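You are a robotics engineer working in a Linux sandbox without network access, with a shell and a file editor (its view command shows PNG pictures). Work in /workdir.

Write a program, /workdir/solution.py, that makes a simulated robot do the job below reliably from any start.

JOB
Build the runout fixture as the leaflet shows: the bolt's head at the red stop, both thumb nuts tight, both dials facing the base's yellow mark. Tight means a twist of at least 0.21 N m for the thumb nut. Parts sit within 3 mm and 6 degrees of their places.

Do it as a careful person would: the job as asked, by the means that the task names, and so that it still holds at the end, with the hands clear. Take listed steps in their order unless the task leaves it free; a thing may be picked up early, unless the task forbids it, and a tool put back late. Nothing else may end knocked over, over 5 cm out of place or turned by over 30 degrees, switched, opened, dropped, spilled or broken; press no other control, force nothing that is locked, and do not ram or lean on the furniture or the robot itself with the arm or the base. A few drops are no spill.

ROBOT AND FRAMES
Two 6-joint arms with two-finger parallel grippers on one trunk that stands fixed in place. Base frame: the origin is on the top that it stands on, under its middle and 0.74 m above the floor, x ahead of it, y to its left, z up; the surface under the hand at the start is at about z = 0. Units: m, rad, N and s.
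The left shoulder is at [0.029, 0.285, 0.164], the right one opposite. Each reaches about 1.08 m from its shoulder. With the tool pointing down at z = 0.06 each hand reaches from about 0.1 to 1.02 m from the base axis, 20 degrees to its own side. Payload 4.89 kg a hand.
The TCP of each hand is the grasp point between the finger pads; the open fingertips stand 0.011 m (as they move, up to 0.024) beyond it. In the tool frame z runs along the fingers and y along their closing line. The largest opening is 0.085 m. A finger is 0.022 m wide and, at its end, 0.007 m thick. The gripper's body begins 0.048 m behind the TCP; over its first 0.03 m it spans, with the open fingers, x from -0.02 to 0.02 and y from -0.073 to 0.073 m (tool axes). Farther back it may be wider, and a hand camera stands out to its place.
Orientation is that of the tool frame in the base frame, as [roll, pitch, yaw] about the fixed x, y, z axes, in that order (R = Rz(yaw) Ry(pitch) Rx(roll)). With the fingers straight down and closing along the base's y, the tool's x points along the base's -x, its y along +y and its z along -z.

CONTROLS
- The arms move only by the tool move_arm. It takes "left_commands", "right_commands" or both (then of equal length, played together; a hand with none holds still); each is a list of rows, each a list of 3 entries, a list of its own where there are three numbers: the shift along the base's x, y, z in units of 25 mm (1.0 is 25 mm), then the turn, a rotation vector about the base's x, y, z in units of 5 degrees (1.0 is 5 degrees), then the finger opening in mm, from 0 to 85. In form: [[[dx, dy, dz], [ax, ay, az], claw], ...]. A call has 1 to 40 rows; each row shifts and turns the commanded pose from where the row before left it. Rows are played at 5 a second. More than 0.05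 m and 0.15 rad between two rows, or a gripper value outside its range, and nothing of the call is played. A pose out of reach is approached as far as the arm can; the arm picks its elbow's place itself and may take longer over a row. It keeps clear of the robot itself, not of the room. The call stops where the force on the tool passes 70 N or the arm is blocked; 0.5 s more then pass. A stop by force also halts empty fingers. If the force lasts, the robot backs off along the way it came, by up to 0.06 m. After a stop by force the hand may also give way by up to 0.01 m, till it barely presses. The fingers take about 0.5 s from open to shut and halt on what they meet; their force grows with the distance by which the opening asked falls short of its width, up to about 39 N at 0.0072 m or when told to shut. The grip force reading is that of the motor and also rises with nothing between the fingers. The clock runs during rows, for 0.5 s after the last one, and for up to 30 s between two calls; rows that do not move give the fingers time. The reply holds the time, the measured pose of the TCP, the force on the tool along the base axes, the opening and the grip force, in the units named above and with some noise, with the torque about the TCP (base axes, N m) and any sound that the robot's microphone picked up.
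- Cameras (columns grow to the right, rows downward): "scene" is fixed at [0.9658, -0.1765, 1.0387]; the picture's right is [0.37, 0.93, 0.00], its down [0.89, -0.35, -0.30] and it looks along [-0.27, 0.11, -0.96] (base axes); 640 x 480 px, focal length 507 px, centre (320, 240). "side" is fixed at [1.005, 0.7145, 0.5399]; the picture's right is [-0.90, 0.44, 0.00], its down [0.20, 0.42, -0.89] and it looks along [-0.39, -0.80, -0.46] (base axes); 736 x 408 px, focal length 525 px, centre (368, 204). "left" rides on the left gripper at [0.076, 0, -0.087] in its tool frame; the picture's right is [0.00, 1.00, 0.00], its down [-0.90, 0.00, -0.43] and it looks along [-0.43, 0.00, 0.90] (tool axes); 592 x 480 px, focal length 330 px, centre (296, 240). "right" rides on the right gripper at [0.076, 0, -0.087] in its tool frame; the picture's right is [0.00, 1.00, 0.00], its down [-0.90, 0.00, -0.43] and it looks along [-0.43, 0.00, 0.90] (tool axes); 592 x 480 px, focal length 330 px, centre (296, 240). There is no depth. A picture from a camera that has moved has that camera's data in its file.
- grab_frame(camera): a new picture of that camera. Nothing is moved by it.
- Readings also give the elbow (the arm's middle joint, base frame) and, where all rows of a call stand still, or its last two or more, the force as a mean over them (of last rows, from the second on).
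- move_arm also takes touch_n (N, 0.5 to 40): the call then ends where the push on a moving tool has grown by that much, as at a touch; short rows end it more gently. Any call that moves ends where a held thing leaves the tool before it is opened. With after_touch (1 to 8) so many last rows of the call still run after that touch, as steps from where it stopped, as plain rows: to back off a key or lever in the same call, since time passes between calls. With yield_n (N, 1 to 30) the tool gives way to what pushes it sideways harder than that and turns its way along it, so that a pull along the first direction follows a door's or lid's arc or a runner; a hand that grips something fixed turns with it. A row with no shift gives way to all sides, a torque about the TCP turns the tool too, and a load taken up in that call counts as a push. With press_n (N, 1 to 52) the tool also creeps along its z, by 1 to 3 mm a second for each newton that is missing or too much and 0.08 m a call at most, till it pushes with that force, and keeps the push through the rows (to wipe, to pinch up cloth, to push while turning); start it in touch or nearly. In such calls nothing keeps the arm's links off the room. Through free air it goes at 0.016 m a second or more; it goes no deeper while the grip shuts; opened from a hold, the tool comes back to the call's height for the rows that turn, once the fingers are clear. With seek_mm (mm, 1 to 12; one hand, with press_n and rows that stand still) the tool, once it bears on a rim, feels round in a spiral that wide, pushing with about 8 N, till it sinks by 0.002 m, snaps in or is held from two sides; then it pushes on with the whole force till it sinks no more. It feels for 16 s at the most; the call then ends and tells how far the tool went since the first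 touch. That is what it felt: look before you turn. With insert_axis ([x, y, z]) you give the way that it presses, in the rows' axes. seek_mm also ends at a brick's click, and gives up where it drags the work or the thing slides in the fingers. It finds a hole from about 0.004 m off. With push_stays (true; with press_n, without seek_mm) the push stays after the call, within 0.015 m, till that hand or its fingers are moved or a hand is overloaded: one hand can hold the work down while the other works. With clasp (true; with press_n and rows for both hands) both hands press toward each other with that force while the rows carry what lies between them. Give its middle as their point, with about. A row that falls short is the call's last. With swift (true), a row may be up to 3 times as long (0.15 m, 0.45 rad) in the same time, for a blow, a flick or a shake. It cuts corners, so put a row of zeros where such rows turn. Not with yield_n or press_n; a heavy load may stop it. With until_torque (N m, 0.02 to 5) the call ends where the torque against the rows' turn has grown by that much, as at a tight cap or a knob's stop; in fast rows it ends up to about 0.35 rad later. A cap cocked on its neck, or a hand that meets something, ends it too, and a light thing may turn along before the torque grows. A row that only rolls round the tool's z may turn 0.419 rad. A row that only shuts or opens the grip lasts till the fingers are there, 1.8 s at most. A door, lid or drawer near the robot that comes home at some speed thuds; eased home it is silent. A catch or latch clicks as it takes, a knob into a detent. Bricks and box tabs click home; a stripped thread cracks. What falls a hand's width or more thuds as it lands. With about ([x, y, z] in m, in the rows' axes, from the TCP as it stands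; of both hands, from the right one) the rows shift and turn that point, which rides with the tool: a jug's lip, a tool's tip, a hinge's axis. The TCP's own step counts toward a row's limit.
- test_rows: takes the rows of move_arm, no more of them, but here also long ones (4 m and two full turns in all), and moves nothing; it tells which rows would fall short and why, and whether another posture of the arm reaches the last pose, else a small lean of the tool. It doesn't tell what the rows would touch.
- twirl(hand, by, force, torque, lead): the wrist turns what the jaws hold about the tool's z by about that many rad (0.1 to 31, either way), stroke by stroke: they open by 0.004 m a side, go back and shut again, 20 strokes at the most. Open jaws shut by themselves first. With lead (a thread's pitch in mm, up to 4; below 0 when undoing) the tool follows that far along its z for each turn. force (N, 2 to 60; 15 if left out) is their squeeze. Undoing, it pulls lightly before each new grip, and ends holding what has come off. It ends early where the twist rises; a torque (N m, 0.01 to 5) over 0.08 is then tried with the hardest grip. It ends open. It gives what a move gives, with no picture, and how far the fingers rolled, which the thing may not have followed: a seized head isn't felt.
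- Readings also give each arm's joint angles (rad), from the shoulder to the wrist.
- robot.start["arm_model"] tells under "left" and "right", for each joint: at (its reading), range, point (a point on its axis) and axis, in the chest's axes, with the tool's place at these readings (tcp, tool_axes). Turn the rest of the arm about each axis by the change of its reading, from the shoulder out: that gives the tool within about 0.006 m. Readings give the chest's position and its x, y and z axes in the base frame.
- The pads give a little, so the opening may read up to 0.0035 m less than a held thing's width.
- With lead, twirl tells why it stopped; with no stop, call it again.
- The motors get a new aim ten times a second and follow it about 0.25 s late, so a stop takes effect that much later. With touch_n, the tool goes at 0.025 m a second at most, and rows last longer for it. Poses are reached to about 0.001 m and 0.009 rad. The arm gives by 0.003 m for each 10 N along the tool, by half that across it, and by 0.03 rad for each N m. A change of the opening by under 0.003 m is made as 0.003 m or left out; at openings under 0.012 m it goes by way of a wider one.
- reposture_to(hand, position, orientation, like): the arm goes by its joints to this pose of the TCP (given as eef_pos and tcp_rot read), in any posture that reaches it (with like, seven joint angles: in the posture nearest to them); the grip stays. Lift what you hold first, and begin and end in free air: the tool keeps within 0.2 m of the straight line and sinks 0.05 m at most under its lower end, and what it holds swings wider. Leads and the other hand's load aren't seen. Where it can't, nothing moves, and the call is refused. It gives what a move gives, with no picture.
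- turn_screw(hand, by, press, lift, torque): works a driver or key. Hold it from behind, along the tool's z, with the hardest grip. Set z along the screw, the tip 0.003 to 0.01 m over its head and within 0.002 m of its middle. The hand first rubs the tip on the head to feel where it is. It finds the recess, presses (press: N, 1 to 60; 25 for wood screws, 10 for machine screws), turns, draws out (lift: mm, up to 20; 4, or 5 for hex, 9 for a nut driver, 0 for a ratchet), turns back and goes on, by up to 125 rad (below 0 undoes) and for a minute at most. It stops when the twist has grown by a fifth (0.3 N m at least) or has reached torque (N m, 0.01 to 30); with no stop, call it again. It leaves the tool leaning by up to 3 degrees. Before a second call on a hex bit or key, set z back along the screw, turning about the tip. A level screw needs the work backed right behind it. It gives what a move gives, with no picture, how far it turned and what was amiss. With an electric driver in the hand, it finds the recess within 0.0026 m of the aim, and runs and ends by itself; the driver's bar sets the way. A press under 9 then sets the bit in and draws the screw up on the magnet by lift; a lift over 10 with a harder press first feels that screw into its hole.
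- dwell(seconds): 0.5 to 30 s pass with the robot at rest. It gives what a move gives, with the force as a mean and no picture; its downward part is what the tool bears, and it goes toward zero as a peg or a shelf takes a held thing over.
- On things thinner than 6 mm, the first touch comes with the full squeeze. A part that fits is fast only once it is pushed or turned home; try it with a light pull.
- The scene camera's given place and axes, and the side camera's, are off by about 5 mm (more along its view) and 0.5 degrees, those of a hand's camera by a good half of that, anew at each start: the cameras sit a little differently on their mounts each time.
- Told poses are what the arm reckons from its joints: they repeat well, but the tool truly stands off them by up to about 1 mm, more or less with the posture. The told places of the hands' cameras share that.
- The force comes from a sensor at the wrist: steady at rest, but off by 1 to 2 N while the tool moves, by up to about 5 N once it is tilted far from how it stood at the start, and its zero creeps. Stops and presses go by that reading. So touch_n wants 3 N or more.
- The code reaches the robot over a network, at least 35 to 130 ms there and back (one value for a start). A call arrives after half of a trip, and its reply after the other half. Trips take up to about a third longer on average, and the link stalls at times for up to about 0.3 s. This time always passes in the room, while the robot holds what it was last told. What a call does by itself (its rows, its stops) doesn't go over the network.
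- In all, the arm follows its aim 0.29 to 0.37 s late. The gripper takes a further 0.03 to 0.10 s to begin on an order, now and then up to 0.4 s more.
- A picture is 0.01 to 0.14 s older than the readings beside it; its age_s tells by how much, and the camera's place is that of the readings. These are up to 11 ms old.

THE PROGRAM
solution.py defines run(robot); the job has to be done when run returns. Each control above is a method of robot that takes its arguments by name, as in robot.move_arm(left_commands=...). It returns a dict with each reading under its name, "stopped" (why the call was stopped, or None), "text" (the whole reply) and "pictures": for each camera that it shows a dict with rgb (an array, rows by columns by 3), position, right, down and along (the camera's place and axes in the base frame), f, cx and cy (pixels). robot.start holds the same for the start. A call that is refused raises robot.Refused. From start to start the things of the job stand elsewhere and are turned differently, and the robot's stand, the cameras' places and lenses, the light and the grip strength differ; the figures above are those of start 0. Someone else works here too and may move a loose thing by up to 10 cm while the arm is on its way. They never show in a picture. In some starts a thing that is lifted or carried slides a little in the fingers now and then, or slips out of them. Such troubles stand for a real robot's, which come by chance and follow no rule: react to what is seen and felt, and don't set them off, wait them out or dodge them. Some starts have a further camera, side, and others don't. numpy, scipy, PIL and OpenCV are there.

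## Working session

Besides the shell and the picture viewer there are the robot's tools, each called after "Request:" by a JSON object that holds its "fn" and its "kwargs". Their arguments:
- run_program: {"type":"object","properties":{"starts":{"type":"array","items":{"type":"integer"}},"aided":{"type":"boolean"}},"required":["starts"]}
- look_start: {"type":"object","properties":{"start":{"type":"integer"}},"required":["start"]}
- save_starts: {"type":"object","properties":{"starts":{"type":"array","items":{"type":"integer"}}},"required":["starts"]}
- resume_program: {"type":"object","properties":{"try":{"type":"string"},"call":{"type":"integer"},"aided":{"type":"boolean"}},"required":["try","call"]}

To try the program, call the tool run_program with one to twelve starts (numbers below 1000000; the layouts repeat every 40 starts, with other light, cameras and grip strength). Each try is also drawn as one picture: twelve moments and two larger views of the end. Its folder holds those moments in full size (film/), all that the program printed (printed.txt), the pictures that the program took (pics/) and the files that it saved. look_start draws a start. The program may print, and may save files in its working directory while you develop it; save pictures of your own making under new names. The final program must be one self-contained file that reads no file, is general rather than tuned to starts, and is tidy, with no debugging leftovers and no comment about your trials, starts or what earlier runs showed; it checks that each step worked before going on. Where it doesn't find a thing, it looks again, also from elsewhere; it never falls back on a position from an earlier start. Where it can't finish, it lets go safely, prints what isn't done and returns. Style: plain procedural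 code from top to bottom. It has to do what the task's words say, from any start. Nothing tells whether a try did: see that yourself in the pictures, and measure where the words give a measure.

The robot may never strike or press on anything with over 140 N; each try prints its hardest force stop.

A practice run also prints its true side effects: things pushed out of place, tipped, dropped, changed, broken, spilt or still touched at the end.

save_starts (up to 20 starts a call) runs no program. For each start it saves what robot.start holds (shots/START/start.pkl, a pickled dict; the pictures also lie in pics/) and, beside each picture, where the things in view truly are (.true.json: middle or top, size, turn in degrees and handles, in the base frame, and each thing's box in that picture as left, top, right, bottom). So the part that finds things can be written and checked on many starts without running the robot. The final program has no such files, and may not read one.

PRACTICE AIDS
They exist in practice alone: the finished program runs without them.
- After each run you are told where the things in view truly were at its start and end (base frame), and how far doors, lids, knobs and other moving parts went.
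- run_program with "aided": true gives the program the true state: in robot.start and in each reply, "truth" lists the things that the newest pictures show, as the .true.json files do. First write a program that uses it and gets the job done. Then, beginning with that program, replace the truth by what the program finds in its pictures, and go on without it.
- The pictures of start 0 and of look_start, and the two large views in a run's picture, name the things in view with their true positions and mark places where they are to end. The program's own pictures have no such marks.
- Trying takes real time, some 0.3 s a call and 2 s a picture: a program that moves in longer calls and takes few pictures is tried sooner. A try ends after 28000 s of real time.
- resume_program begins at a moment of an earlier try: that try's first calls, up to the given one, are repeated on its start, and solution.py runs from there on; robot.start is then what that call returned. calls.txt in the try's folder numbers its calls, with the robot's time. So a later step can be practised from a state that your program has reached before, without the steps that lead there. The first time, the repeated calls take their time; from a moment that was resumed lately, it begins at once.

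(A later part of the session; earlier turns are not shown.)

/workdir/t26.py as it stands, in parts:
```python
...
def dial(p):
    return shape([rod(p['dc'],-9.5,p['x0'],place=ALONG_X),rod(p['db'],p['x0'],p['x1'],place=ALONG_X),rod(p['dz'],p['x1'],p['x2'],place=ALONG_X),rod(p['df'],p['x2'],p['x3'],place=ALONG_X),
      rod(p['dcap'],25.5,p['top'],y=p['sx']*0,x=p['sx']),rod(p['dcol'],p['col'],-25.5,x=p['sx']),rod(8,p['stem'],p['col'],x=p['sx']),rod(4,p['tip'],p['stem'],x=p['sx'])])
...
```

Request:
{"fn": "run_program", "kwargs": {"starts": [16,27,28,29,30,31,32,33]}}

```text
start 16: the program ran to its end; ended at 1705 s after 849 calls; force stops 0; side effects: gauge duster was pushed out of place; picture: runs/026_start16/film.png
truly, at the start (base frame, m): dowel pin middle [0.382, -0.401, 0.027], turned 42.0 degrees; dowel pin middle [0.489, -0.482, 0.017], turned 7.0 degrees; dowel pin middle [0.49, -0.233, 0.027], turned -74.0 degrees; dowel pin middle [0.435, -0.327, 0.027], turned 89.0 degrees; riser block middle [0.613, -0.237, 0.016], turned -84.0 degrees; vee block middle [0.557, -0.484, 0.02], turned 139.0 degrees; riser block middle [0.485, -0.362, 0.016], turned 90.0 degrees; vee block middle [0.436, -0.474, 0.021], turned -159.0 degrees; end stop middle [0.39, -0.362, 0.042], turned 90.0 degrees; long test bolt middle [0.6, -0.1, 0.026], turned 180.0 degrees; gauge bridge middle [0.53, -0.1, 0.024], turned 90.0 degrees; square column middle [0.595, 0.097, 0.065], turned 90.0 degrees; thick washer middle [0.595, 0.165, 0.02], turned 90.0 degrees; square column middle [0.525, 0.097, 0.065], turned 90.0 degrees; thick washer middle [0.525, 0.165, 0.02], turned 90.0 degrees; dial gauge middle [0.384, 0.344, 0.011], turned 148.0 degrees
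truly, at the end (base frame, m): dowel pin middle [0.405, -0.038, 0.035], turned 43.0 degrees; dowel pin middle [0.445, -0.038, 0.035], turned 1.0 degrees; dowel pin middle [0.405, -0.162, 0.035], turned -75.0 degrees; dowel pin middle [0.445, -0.162, 0.035], turned 94.0 degrees; riser block middle [0.426, -0.162, 0.036], turned -90.0 degrees; vee block middle [0.425, -0.038, 0.056], turned 90.0 degrees; riser block middle [0.425, -0.038, 0.036], turned 90.0 degrees; vee block middle [0.425, -0.162, 0.056], turned -90.0 degrees; end stop middle [0.425, -0.201, 0.05], turned 161.0 degrees; long test bolt middle [0.425, -0.108, 0.067], turned 180.0 degrees; gauge bridge middle [0.425, -0.1, 0.106], turned 90.0 degrees; square column middle [0.425, 0.03, 0.073], turned 88.0 degrees; thick washer middle [0.425, 0.03, 0.114], turned 84.0 degrees; square column middle [0.425, -0.23, 0.073], turned -2.0 degrees; thick washer middle [0.425, -0.23, 0.114], turned 101.0 degrees; dial gauge middle [0.424, -0.067, 0.127], turned 92.0 degrees
Stopped: a bridge cannot be found.
Not fitted: bridge.
END call 849 t1705 cpu340 setbacks 1 mem 574 cores 2

start 27: the program ran to its end; ended at 1747 s after 809 calls; force stops 0; side effects: none; picture: runs/026_start27/film.png
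truly, at the start (base frame, m): dowel pin middle [0.563, -0.275, 0.027], turned -116.0 degrees; dowel pin middle [0.696, -0.011, 0.017], turned 37.0 degrees; dowel pin middle [0.509, -0.252, 0.027], turned -155.0 degrees; dowel pin middle [0.484, -0.279, 0.027], turned 174.0 degrees; riser block middle [0.7, -0.353, 0.012], turned -6.0 degrees; vee block middle [0.634, -0.437, 0.02], turned 139.0 degrees; riser block middle [0.535, -0.312, 0.016], turned 90.0 degrees; vee block middle [0.366, -0.323, 0.014], turned -148.0 degrees; end stop middle [0.44, -0.312, 0.042], turned 90.0 degrees; long test bolt middle [0.651, -0.05, 0.026], turned -180.0 degrees; gauge bridge middle [0.58, -0.05, 0.024], turned 90.0 degrees; square column middle [0.645, 0.147, 0.065], turned 90.0 degrees; thick washer middle [0.645, 0.215, 0.02], turned 90.0 degrees; square column middle [0.575, 0.147, 0.065], turned 90.0 degrees; thick washer middle [0.575, 0.215, 0.02], turned 90.0 degrees; dial gauge middle [0.352, 0.198, 0.01], turned -32.0 degrees
truly, at the end (base frame, m): dowel pin middle [0.495, 0.012, 0.035], turned -110.0 degrees; dowel pin middle [0.455, 0.012, 0.035], turned 34.0 degrees; dowel pin middle [0.455, -0.112, 0.035], turned -148.0 degrees; dowel pin middle [0.495, -0.111, 0.035], turned -174.0 degrees; riser block middle [0.475, 0.012, 0.036], turned -90.0 degrees; vee block middle [0.475, 0.012, 0.056], turned 90.0 degrees; riser block middle [0.475, -0.111, 0.036], turned 90.0 degrees; vee block middle [0.475, -0.111, 0.056], turned -90.0 degrees; end stop middle [0.475, -0.15, 0.05], turned 25.0 degrees; long test bolt middle [0.475, -0.058, 0.067], turned 180.0 degrees; gauge bridge middle [0.475, -0.05, 0.106], turned 90.0 degrees; square column middle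 [0.475, 0.08, 0.073], turned 88.0 degrees; thick washer middle [0.476, 0.08, 0.114], turned 104.0 degrees; square column middle [0.475, -0.18, 0.073], turned -2.0 degrees; thick washer middle [0.475, -0.179, 0.114], turned 88.0 degrees; dial gauge middle [0.352, 0.198, 0.01], turned -33.0 degrees
Stopped: a dial cannot be found.
Not fitted: dial.
END call 809 t1747 cpu689 setbacks 3 mem 573 cores 2

start 28: the program ran to its end; ended at 1441 s after 663 calls; force stops 0; side effects: none; picture: runs/026_start28/film.png
truly, at the start (base frame, m): dowel pin middle [0.704, -0.026, 0.017], turned 37.0 degrees; dowel pin middle [0.53, -0.455, 0.017], turned 169.0 degrees; dowel pin middle [0.5, -0.228, 0.027], turned -70.0 degrees; dowel pin middle [0.498, -0.273, 0.027], turned 161.0 degrees; riser block middle [0.533, -0.381, 0.016], turned -2.0 degrees; vee block middle [0.365, -0.323, 0.014], turned -133.0 degrees; riser block middle [0.535, -0.312, 0.016], turned 90.0 degrees; vee block middle [0.656, -0.446, 0.014], turned 40.0 degrees; end stop middle [0.44, -0.312, 0.042], turned 90.0 degrees; long test bolt middle [0.65, -0.05, 0.026], turned 180.0 degrees; gauge bridge middle [0.58, -0.05, 0.024], turned 90.0 degrees; square column middle [0.645, 0.147, 0.065], turned 90.0 degrees; thick washer middle [0.645, 0.215, 0.02], turned 90.0 degrees; square column middle [0.575, 0.147, 0.065], turned 90.0 degrees; thick washer middle [0.575, 0.215, 0.02], turned 90.0 degrees; dial gauge middle [0.364, 0.326, 0.01], turned -75.0 degrees
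truly, at the end (base frame, m): dowel pin middle [0.455, 0.012, 0.035], turned 35.0 degrees; dowel pin middle [0.495, 0.012, 0.035], turned 168.0 degrees; dowel pin middle [0.455, -0.112, 0.035], turned -68.0 degrees; dowel pin middle [0.495, -0.112, 0.035], turned 176.0 degrees; riser block middle [0.475, 0.012, 0.036], turned 90.0 degrees; vee block middle [0.475, -0.112, 0.056], turned 90.0 degrees; riser block middle [0.475, -0.112, 0.036], turned 91.0 degrees; vee block middle [0.475, 0.013, 0.056], turned 90.0 degrees; end stop middle [0.475, -0.15, 0.05], turned 165.0 degrees; long test bolt middle [0.475, -0.058, 0.067], turned 180.0 degrees; gauge bridge middle [0.475, -0.05, 0.106], turned 90.0 degrees; square column middle [0.475, 0.08, 0.073], turned 89.0 degrees; thick washer middle [0.475, 0.08, 0.114], turned 91.0 degrees; square column middle [0.475, -0.18, 0.073], turned -2.0 degrees; thick washer middle [0.475, -0.18, 0.114], turned 84.0 degrees; dial gauge middle [0.476, -0.017, 0.127], turned 90.0 degrees
The fixture is built.
END call 663 t1441 cpu219 setbacks 2 mem 574 cores 2

start 29: the program ran to its end; ended at 2243 s after 1102 calls; force stops 0; side effects: none; picture: runs/026_start29/film.png
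truly, at the start (base frame, m): dowel pin middle [0.435, -0.361, 0.027], turned -132.0 degrees; dowel pin middle [0.724, -0.023, 0.017], turned 53.0 degrees; dowel pin middle [0.511, -0.233, 0.027], turned -160.0 degrees; dowel pin middle [0.443, -0.281, 0.027], turned 12.0 degrees; riser block middle [0.343, -0.269, 0.006], turned 100.0 degrees; vee block middle [0.667, -0.424, 0.021], turned -15.0 degrees; riser block middle [0.524, -0.303, 0.016], turned -42.0 degrees; vee block middle [0.579, -0.398, 0.024], turned 24.0 degrees; end stop middle [0.44, -0.312, 0.042], turned 90.0 degrees; long test bolt middle [0.65, -0.05, 0.026], turned 180.0 degrees; gauge bridge middle [0.58, -0.05, 0.024], turned 90.0 degrees; square column middle [0.645, 0.147, 0.065], turned 90.0 degrees; thick washer middle [0.645, 0.215, 0.02], turned 90.0 degrees; square column middle [0.575, 0.147, 0.065], turned 90.0 degrees; thick washer middle [0.575, 0.215, 0.02], turned 90.0 degrees; dial gauge middle [0.692, 0.107, 0.019], turned -16.0 degrees
truly, at the end (base frame, m): dowel pin middle [0.495, 0.012, 0.035], turned -133.0 degrees; dowel pin middle [0.455, 0.012, 0.035], turned 47.0 degrees; dowel pin middle [0.455, -0.112, 0.035], turned -168.0 degrees; dowel pin middle [0.495, -0.112, 0.035], turned 35.0 degrees; riser block middle [0.475, 0.012, 0.036], turned 90.0 degrees; vee block middle [0.475, 0.012, 0.056], turned -90.0 degrees; riser block middle [0.475, -0.112, 0.036], turned -90.0 degrees; vee block middle [0.476, -0.112, 0.056], turned 90.0 degrees; end stop middle [0.475, -0.15, 0.05], turned 22.0 degrees; long test bolt middle [0.476, -0.057, 0.067], turned -180.0 degrees; gauge bridge middle [0.58, -0.05, 0.024], turned 90.0 degrees; square column middle [0.654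, 0.147, 0.066], turned 90.0 degrees; thick washer middle [0.645, 0.215, 0.02], turned 90.0 degrees; square column middle [0.613, 0.159, 0.05], turned 90.0 degrees; thick washer middle [0.575, 0.215, 0.02], turned 90.0 degrees; dial gauge middle [0.46, 0.265, 0.065], turned 165.0 degrees
Stopped: dev: too many setbacks.
Not fitted: column, column, bridge, washer, washer, nut, nut, dial, dial.
END call 1102 t2243 cpu797 setbacks 15 mem 575 cores 2

start 30: the program ran to its end; ended at 1258 s after 606 calls; force stops 0; side effects: none; picture: runs/026_start30/film.png
truly, at the start (base frame, m): dowel pin middle [0.6, -0.318, 0.027], turned -38.0 degrees; dowel pin middle [0.655, -0.256, 0.027], turned -53.0 degrees; dowel pin middle [0.554, -0.293, 0.027], turned -55.0 degrees; dowel pin middle [0.47, -0.295, 0.027], turned 90.0 degrees; riser block middle [0.458, -0.429, 0.016], turned -42.0 degrees; vee block middle [0.707, -0.455, 0.021], turned 97.0 degrees; riser block middle [0.535, -0.362, 0.016], turned 90.0 degrees; vee block middle [0.527, -0.498, 0.014], turned -7.0 degrees; end stop middle [0.44, -0.362, 0.042], turned 90.0 degrees; long test bolt middle [0.65, -0.1, 0.026], turned 180.0 degrees; gauge bridge middle [0.58, -0.1, 0.024], turned 90.0 degrees; square column middle [0.645, 0.097, 0.065], turned 90.0 degrees; thick washer middle [0.645, 0.165, 0.02], turned 90.0 degrees; square column middle [0.575, 0.097, 0.065], turned 90.0 degrees; thick washer middle [0.575, 0.165, 0.02], turned 90.0 degrees; dial gauge middle [0.663, 0.026, 0.02], turned -99.0 degrees
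truly, at the end (base frame, m): dowel pin middle [0.495, -0.038, 0.035], turned -44.0 degrees; dowel pin middle [0.455, -0.038, 0.035], turned -55.0 degrees; dowel pin middle [0.495, -0.162, 0.035], turned -62.0 degrees; dowel pin middle [0.455, -0.162, 0.035], turned 92.0 degrees; riser block middle [0.475, -0.162, 0.036], turned -90.0 degrees; vee block middle [0.475, -0.037, 0.056], turned 90.0 degrees; riser block middle [0.475, -0.037, 0.036], turned 90.0 degrees; vee block middle [0.475, -0.162, 0.056], turned -90.0 degrees; end stop middle [0.475, -0.2, 0.05], turned 24.0 degrees; long test bolt middle [0.475, -0.107, 0.067], turned -180.0 degrees; gauge bridge middle [0.475, -0.1, 0.106], turned 90.0 degrees; square column middle [0.475, 0.03, 0.073], turned 88.0 degrees; thick washer middle [0.475, 0.03, 0.114], turned 92.0 degrees; square column middle [0.475, -0.23, 0.073], turned -2.0 degrees; thick washer middle [0.475, -0.231, 0.114], turned 90.0 degrees; dial gauge middle [0.476, -0.067, 0.127], turned 90.0 degrees
The fixture is built.
END call 606 t1258 cpu206 setbacks 1 mem 571 cores 2

start 31: the program ran to its end; ended at 1339 s after 632 calls; force stops 0; side effects: none; picture: runs/026_start31/film.png
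truly, at the start (base frame, m): dowel pin middle [0.398, -0.29, 0.006], turned -4.0 degrees; dowel pin middle [0.603, -0.317, 0.017], turned 37.0 degrees; dowel pin middle [0.452, -0.095, 0.027], turned 119.0 degrees; dowel pin middle [0.414, -0.119, 0.027], turned 7.0 degrees; riser block middle [0.489, -0.309, 0.006], turned 124.0 degrees; vee block middle [0.66, -0.148, 0.02], turned 156.0 degrees; riser block middle [0.448, -0.176, 0.016], turned 54.0 degrees; vee block middle [0.566, -0.162, 0.024], turned 116.0 degrees; end stop middle [0.39, -0.162, 0.042], turned 90.0 degrees; long test bolt middle [0.6, 0.1, 0.026], turned -180.0 degrees; gauge bridge middle [0.53, 0.1, 0.024], turned 90.0 degrees; square column middle [0.595, 0.297, 0.065], turned 90.0 degrees; thick washer middle [0.595, 0.365, 0.02], turned 90.0 degrees; square column middle [0.525, 0.297, 0.065], turned 90.0 degrees; thick washer middle [0.525, 0.365, 0.02], turned 90.0 degrees; dial gauge middle [0.448, 0.442, 0.02], turned -178.0 degrees
truly, at the end (base frame, m): dowel pin middle [0.445, 0.162, 0.035], turned -50.0 degrees; dowel pin middle [0.405, 0.162, 0.035], turned 29.0 degrees; dowel pin middle [0.405, 0.038, 0.035], turned 114.0 degrees; dowel pin middle [0.445, 0.038, 0.035], turned 8.0 degrees; riser block middle [0.425, 0.163, 0.036], turned 90.0 degrees; vee block middle [0.425, 0.162, 0.056], turned 90.0 degrees; riser block middle [0.425, 0.038, 0.036], turned 90.0 degrees; vee block middle [0.425, 0.038, 0.056], turned 90.0 degrees; end stop middle [0.425, 0.0, 0.05], turned 85.0 degrees; long test bolt middle [0.425, 0.093, 0.067], turned 180.0 degrees; gauge bridge middle [0.425, 0.1, 0.106], turned 90.0 degrees; square column middle [0.425, 0.23, 0.073], turned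 89.0 degrees; thick washer middle [0.425, 0.23, 0.114], turned 79.0 degrees; square column middle [0.425, -0.03, 0.073], turned -2.0 degrees; thick washer middle [0.425, -0.03, 0.114], turned 91.0 degrees; dial gauge middle [0.425, 0.067, 0.127], turned 90.0 degrees
The fixture is built.
END call 632 t1338 cpu190 setbacks 1 mem 574 cores 2

start 32: the program ran to its end; ended at 1650 s after 820 calls; force stops 0; side effects: none; picture: runs/026_start32/film.png
truly, at the start (base frame, m): dowel pin middle [0.557, -0.149, 0.027], turned -95.0 degrees; dowel pin middle [0.354, -0.244, 0.027], turned 21.0 degrees; dowel pin middle [0.48, -0.095, 0.027], turned 90.0 degrees; dowel pin middle [0.42, -0.095, 0.027], turned 90.0 degrees; riser block middle [0.575, -0.31, 0.006], turned -53.0 degrees; vee block middle [0.644, -0.046, 0.023], turned -75.0 degrees; riser block middle [0.459, -0.168, 0.016], turned -38.0 degrees; vee block middle [0.583, -0.21, 0.024], turned 175.0 degrees; end stop middle [0.39, -0.162, 0.042], turned 90.0 degrees; long test bolt middle [0.6, 0.1, 0.026], turned 180.0 degrees; gauge bridge middle [0.53, 0.1, 0.024], turned 90.0 degrees; square column middle [0.595, 0.297, 0.065], turned 90.0 degrees; thick washer middle [0.595, 0.365, 0.02], turned 90.0 degrees; square column middle [0.525, 0.297, 0.065], turned 90.0 degrees; thick washer middle [0.525, 0.365, 0.02], turned 90.0 degrees; dial gauge middle [0.462, 0.372, 0.02], turned 129.0 degrees
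truly, at the end (base frame, m): dowel pin middle [0.405, 0.162, 0.035], turned -97.0 degrees; dowel pin middle [0.445, 0.162, 0.035], turned 29.0 degrees; dowel pin middle [0.445, 0.038, 0.035], turned 83.0 degrees; dowel pin middle [0.405, 0.038, 0.035], turned 91.0 degrees; riser block middle [0.425, 0.162, 0.036], turned -90.0 degrees; vee block middle [0.425, 0.163, 0.056], turned -90.0 degrees; riser block middle [0.425, 0.038, 0.036], turned -90.0 degrees; vee block middle [0.425, 0.038, 0.056], turned 90.0 degrees; end stop middle [0.425, 0.0, 0.05], turned 90.0 degrees; long test bolt middle [0.425, 0.092, 0.067], turned 180.0 degrees; gauge bridge middle [0.425, 0.1, 0.106], turned 90.0 degrees; square column middle [0.425, 0.23, 0.073], turned 88.0 degrees; thick washer middle [0.425, 0.23, 0.114], turned 73.0 degrees; square column middle [0.425, -0.03, 0.073], turned 178.0 degrees; thick washer middle [0.425, -0.031, 0.114], turned 73.0 degrees; dial gauge middle [0.426, 0.067, 0.127], turned 90.0 degrees
The fixture is built.
END call 820 t1650 cpu244 setbacks 9 mem 574 cores 2

start 33: the program ran to its end; ended at 1271 s after 612 calls; force stops 0; side effects: none; picture: runs/026_start33/film.png
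truly, at the start (base frame, m): dowel pin middle [0.652, 0.159, 0.027], turned -4.0 degrees; dowel pin middle [0.719, -0.074, 0.017], turned -65.0 degrees; dowel pin middle [0.53, -0.145, 0.027], turned 90.0 degrees; dowel pin middle [0.446, -0.138, 0.027], turned -58.0 degrees; riser block middle [0.464, -0.358, 0.006], turned 91.0 degrees; vee block middle [0.668, -0.325, 0.021], turned -148.0 degrees; riser block middle [0.535, -0.212, 0.016], turned 90.0 degrees; vee block middle [0.565, -0.267, 0.024], turned -99.0 degrees; end stop middle [0.44, -0.212, 0.042], turned 90.0 degrees; long test bolt middle [0.65, 0.05, 0.026], turned 180.0 degrees; gauge bridge middle [0.58, 0.05, 0.024], turned 90.0 degrees; square column middle [0.645, 0.247, 0.065], turned 90.0 degrees; thick washer middle [0.645, 0.315, 0.02], turned 90.0 degrees; square column middle [0.575, 0.247, 0.065], turned 90.0 degrees; thick washer middle [0.575, 0.315, 0.02], turned 90.0 degrees; dial gauge middle [0.36, 0.359, 0.01], turned 154.0 degrees
truly, at the end (base frame, m): dowel pin middle [0.455, 0.112, 0.035], turned -5.0 degrees; dowel pin middle [0.495, 0.112, 0.035], turned -62.0 degrees; dowel pin middle [0.495, -0.012, 0.035], turned 97.0 degrees; dowel pin middle [0.455, -0.012, 0.035], turned -60.0 degrees; riser block middle [0.475, 0.112, 0.036], turned 90.0 degrees; vee block middle [0.476, 0.112, 0.056], turned -90.0 degrees; riser block middle [0.475, -0.012, 0.036], turned 90.0 degrees; vee block middle [0.475, -0.011, 0.056], turned -90.0 degrees; end stop middle [0.475, -0.05, 0.05], turned 85.0 degrees; long test bolt middle [0.475, 0.043, 0.067], turned 180.0 degrees; gauge bridge middle [0.475, 0.05, 0.106], turned 90.0 degrees; square column middle [0.475, 0.18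, 0.073], turned 88.0 degrees; thick washer middle [0.475, 0.18, 0.114], turned 83.0 degrees; square column middle [0.475, -0.08, 0.073], turned -2.0 degrees; thick washer middle [0.475, -0.08, 0.114], turned 97.0 degrees; dial gauge middle [0.475, 0.017, 0.127], turned 90.0 degrees
The fixture is built.
END call 612 t1271 cpu217 setbacks 1 mem 575 cores 2
```

```bash
cd /workdir
for d in runs/026_*; do echo $d $(stat -c %y $d/solution.py | cut -c12-19) $(stat -c %y $d/log.txt | cut -c12-19) $(tail -1 $d/log.txt); done; grep -n "Trying\|Stopped\|While" runs/026_*/log.txt | cut -c10-200; grep -h twirled runs/026_*/log.txt | cut -c1-260
```

```text
runs/026_start16 01:09:12 02:32:34 END call 849 t1705 cpu340 setbacks 1 mem 574 cores 2
runs/026_start27 01:09:12 02:28:37 END call 809 t1747 cpu689 setbacks 3 mem 573 cores 2
runs/026_start28 01:09:47 02:19:08 END call 663 t1441 cpu219 setbacks 2 mem 574 cores 2
runs/026_start29 01:09:11 02:14:57 END call 1102 t2243 cpu797 setbacks 15 mem 575 cores 2
runs/026_start30 01:09:12 02:14:45 END call 606 t1258 cpu206 setbacks 1 mem 571 cores 2
runs/026_start31 01:09:47 02:16:17 END call 632 t1338 cpu190 setbacks 1 mem 574 cores 2
runs/026_start32 01:09:48 02:29:20 END call 820 t1650 cpu244 setbacks 9 mem 574 cores 2
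runs/026_start33 01:09:52 02:20:51 END call 612 t1271 cpu217 setbacks 1 mem 575 cores 2
start16/log.txt:312:Trying again: the bridge is not where it was.
start16/log.txt:321:Stopped: a bridge cannot be found.
start27/log.txt:2:Trying again: the right arm did not get there (stopped in row 10 (right hand): the arm was blocked (upper arm on something outside); the commanded pose is now the measured o
start27/log.txt:27:Trying again: the dial leaves no room for the fingers.
start27/log.txt:166:Trying again: the vee slipped out of the fingers.
start27/log.txt:304:Stopped: a dial cannot be found.
start28/log.txt:30:Trying again: the dial slipped out of the fingers.
start28/log.txt:51:Trying again: the left arm did not get there (it fell short).
start29/log.txt:29:Trying again: the dial slipped out of the fingers.
start29/log.txt:209:Trying again: the vee has turned in the fingers.
start29/log.txt:211:Trying again: the vee slipped out of the fingers.
start29/log.txt:263:Trying again: the column slipped out of the fingers.
start29/log.txt:273:Trying again: the column leaves no room for the fingers.
start29/log.txt:279:Trying again: the column is not where it was.
start29/log.txt:285:Trying again: the column is not where it was.
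start29/log.txt:292:Trying again: the column is not where it was.
start29/log.txt:297:Trying again: the column is not where it was.
start29/log.txt:301:Trying again: the column leaves no room for the fingers.
start29/log.txt:307:Trying again: the column is not where it was.
start29/log.txt:312:Trying again: the column is not where it was.
start29/log.txt:318:Trying again: the column is not where it was.
start29/log.txt:324:Trying again: the column is not where it was.
start29/log.txt:334:Trying again: the column is not where it was.
start29/log.txt:336:Stopped: dev: too many setbacks.
start30/log.txt:128:Trying again: the riser has been moved.
start31/log.txt:293:Trying again: the nut slipped out of the fingers.
start32/log.txt:270:Trying again: the nut has been moved.
start32/log.txt:277:Trying again: the nut has been moved.
start32/log.txt:284:Trying again: the nut has been moved.
start32/log.txt:292:Trying again: the nut has been moved.
start32/log.txt:299:Trying again: the nut has been moved.
start32/log.txt:306:Trying again: the nut has been moved.
start32/log.txt:313:Trying again: the nut has been moved.
start32/log.txt:320:Trying again: the nut has been moved.
start32/log.txt:324:Trying again: the nut leaves no room for the fingers.
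start33/log.txt:150:Trying again: the riser has been moved.
  #487 t845 twirled 19.024 None w42.0 nut at[  -1.1 -129.2  147.3] d[0. 0. 0.] r[0. 0. 0.] s0.00
  #488 t908 twirled 15.708 None w42.0 nut at[   0.3 -128.5  144. ] d[0. 0. 0.] r[0. 0. 0.] s0.00
  #489 t934 twirled 2.426 the twist at the wrist rose to the torque asked for w42.0 nut at[  -0.2 -129.7  143. ] d[0. 0. 0.] r[0. 0. 0.] s0.00
  #508 t1021 twirled 16.057 None w41.599999999999994 nut at[  0.7 130.3 146.3] d[0. 0. 0.] r[0. 0. 0.] s0.00
  #509 t1084 twirled 15.708 None w41.599999999999994 nut at[  0.6 130.3 142.1] d[0. 0. 0.] r[0. 0. 0.] s0.00
  #510 t1120 twirled 5.498 the twist at the wrist rose to the torque asked for w41.599999999999994 nut at[  1.  130.5 140. ] d[0. 0. 0.] r[0. 0. 0.] s0.00
  #561 t1046 twirled 19.199 None w44.8 nut at[  -0.5 -130.2  146.3] d[0. 0. 0.] r[0. 0. 0.] s0.00
  #562 t1108 twirled 15.708 None w44.8 nut at[  -0.6 -130.7  142.4] d[0. 0. 0.] r[0. 0. 0.] s0.00
  #563 t1141 twirled 3.159 the twist at the wrist rose to the torque asked for w44.8 nut at[  -0.8 -130.3  141.7] d[0. 0. 0.] r[0. 0. 0.] s0.00
  #582 t1231 twirled 18.326 None w41.599999999999994 nut at[  1.3 129.4 146.2] d[0. 0. 0.] r[0. 0. 0.] s0.00
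  #583 t1294 twirled 15.708 None w41.9 nut at[  1.7 130.3 143.4] d[0. 0. 0.] r[0. 0. 0.] s0.00
  #584 t1328 twirled 3.508 the twist at the wrist rose to the torque asked for w41.599999999999994 nut at[  0.5 129.8 141.9] d[0. 0. 0.] r[0. 0. 0.] s0.00
  #559 t1010 twirled 18.151 None w41.4 nut at[  -0.4 -129.8  145.8] d[0. 0. 0.] r[0. 0. 0.] s0.00
  #560 t1071 twirled 15.708 None w41.4 nut at[  -0.2 -129.6  141.9] d[0. 0. 0.] r[0. 0. 0.] s0.00
  #561 t1104 twirled 3.648 the twist at the wrist rose to the torque asked for w41.4 nut at[   0.6 -130.5  141. ] d[0. 0. 0.] r[0. 0. 0.] s0.00
  #583 t1200 twirled 18.85 None w42.2 nut at[  0.9 130.1 147.3] d[0. 0. 0.] r[0. 0. 0.] s0.00
  #584 t1261 twirled 15.708 None w42.2 nut at[  1.5 130.7 144.4] d[0. 0. 0.] r[0. 0. 0.] s0.00
  #585 t1294 twirled 3.159 the twist at the wrist rose to the torque asked for w42.2 nut at[  1.3 130.1 143.8] d[0. 0. 0.] r[0. 0. 0.] s0.00
  #501 t830 twirled 18.675 None w42.0 nut at[  -0.7 -130.5  147. ] d[0. 0. 0.] r[0. 0. 0.] s0.00
  #502 t891 twirled 15.708 None w42.0 nut at[  -0.7 -132.6  144. ] d[0. 0. 0.] r[0. 0. 0.] s0.00
  #503 t924 twirled 3.159 the twist at the wrist rose to the torque asked for w42.0 nut at[  -0.5 -130.8  143.3] d[0. 0. 0.] r[0. 0. 0.] s0.00
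  #522 t1012 twirled 17.104 None w41.5 nut at[  0.8 129.9 145.5] d[0. 0. 0.] r[0. 0. 0.] s0.00
  #523 t1074 twirled 15.708 None w41.5 nut at[  1.3 129.3 142.5] d[0. 0. 0.] r[0. 0. 0.] s0.00
  #524 t1108 twirled 5.096 the twist at the wrist rose to the torque asked for w41.5 nut at[  0.9 130.  141. ] d[0. 0. 0.] r[0. 0. 0.] s0.00
  #501 t876 twirled 17.977 None w43.49999999999999 nut at[  -0.1 -129.7  146.9] d[0. 0. 0.] r[0. 0. 0.] s0.00
  #502 t938 twirled 15.708 None w41.9 nut at[  -0.1 -130.4  144. ] d[0. 0. 0.] r[0. 0. 0.] s0.00
  #503 t973 twirled 4.206 the twist at the wrist rose to the torque asked for w41.9 nut at[   0.2 -130.4  142.9] d[0. 0. 0.] r[0. 0. 0.] s0.00
  #547 t1100 twirled 18.5 None w41.9 nut at[  0.5 130.3 147.3] d[0. 0. 0.] r[0. 0. 0.] s0.00
  #548 t1162 twirled 15.708 None w41.9 nut at[ -0.3 129.2 144.3] d[0. 0. 0.] r[0. 0. 0.] s0.00
  #549 t1195 twirled 3.526 the twist at the wrist rose to the torque asked for w41.9 nut at[  0.6 129.9 143. ] d[0. 0. 0.] r[0. 0. 0.] s0.00
  #714 t1231 twirled 19.548 None w42.0 nut at[  -0.5 -130.1  150.7] d[0. 0. 0.] r[0. 0. 0.] s0.00
  #715 t1291 twirled 15.708 None w42.0 nut at[  -0.1 -130.   146.1] d[0. 0. 0.] r[0. 0. 0.] s0.00
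  #716 t1317 twirled 2.566 the twist at the wrist rose to the torque asked for w42.0 nut at[  -0.4 -129.9  145.2] d[0. 0. 0.] r[0. 0. 0.] s0.00
  #735 t1403 twirled 16.406 None w41.7 nut at[  1.3 130.3 147. ] d[0. 0. 0.] r[0. 0. 0.] s0.00
  #736 t1464 twirled 15.708 None w41.7 nut at[  0.6 130.6 143.1] d[0. 0. 0.] r[0. 0. 0.] s0.00
  #737 t1500 twirled 5.55 the twist at the wrist rose to the torque asked for w41.7 nut at[  0.9 130.3 140.8] d[0. 0. 0.] r[0. 0. 0.] s0.00
  #513 t876 twirled 17.977 None w44.8 nut at[   0.1 -130.4  146.7] d[0. 0. 0.] r[0. 0. 0.] s0.00
  #514 t936 twirled 15.708 None w45.1 nut at[   0.3 -130.6  143.5] d[0. 0. 0.] r[0. 0. 0.] s0.00
  #515 t972 twirled 4.346 the twist at the wrist rose to the torque asked for w42.2 nut at[   0.2 -130.8  142.3] d[0. 0. 0.] r[0. 0. 0.] s0.00
  #534 t1062 twirled 19.024 None w42.2 nut at[  0.5 129.7 146.1] d[0. 0. 0.] r[0. 0. 0.] s0.00
  #535 t1122 twirled 15.708 None w41.4 nut at[  0.5 130.3 141.4] d[0. 0. 0.] r[0. 0. 0.] s0.00
  #536 t1147 twirled 2.496 the twist at the wrist rose to the torque asked for w41.4 nut at[  0.8 129.9 140.3] d[0. 0. 0.] r[0. 0. 0.] s0.00
```

```bash
cd /workdir; ls; ls runs | tail -30; wc -l src/*
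```

```text
build.py
data
dev.py
dev1.py
dev1b.py
ed.py
mkset.py
pics
runs
shots
show.sh
solution.py
src
src_bak7
src_bak8
start0
t1.py
t10.py
t11.py
t12.py
t13.py
t14.py
t15.py
t16.py
t17.py
t18.py
t19.py
t2.py
t20.py
t21.py
t22.py
t23.py
t24.py
t25.py
t26.py
t27.py
t28.py
t29.py
t3.py
t30.py
t31.py
t32.py
t33.py
t34.py
t35.py
t36.py
t37.py
t38.py
t39.py
t4.py
t40.py
t41.py
t42.py
t43.py
t44.py
t45.py
t46.py
t47.py
t48.py
t49.py
t49b.py
t5.py
t50.py
t51.py
t52.py
t53.py
t54.py
t55.py
t56.py
t57.py
t58.py
t59.py
t6.py
t60.py
t7.py
t8.py
t9.py
tmp
tools.py
tv.py
x1.py
022_start9
023_start1
023_start10
023_start11
023_start21
023_start24
023_start3
023_start5
023_start9
024_start0
025_start10
025_start13
025_start15
025_start16
025_start17
025_start18
025_start20
025_start22
025_start23
025_start25
025_start26
025_start9
026_start16
026_start27
026_start28
026_start29
026_start30
026_start31
026_start32
026_start33
   27 src/a_head.py
  146 src/b_geom.py
  118 src/c_parts.py
  216 src/d_see.py
   35 src/dev_collect.py
  133 src/dev_hooks.py
  241 src/e_find.py
  118 src/f_room.py
  232 src/g_move.py
  151 src/h_plan.py
  285 src/i_carry.py
  251 src/j_job.py
 1953 total
```

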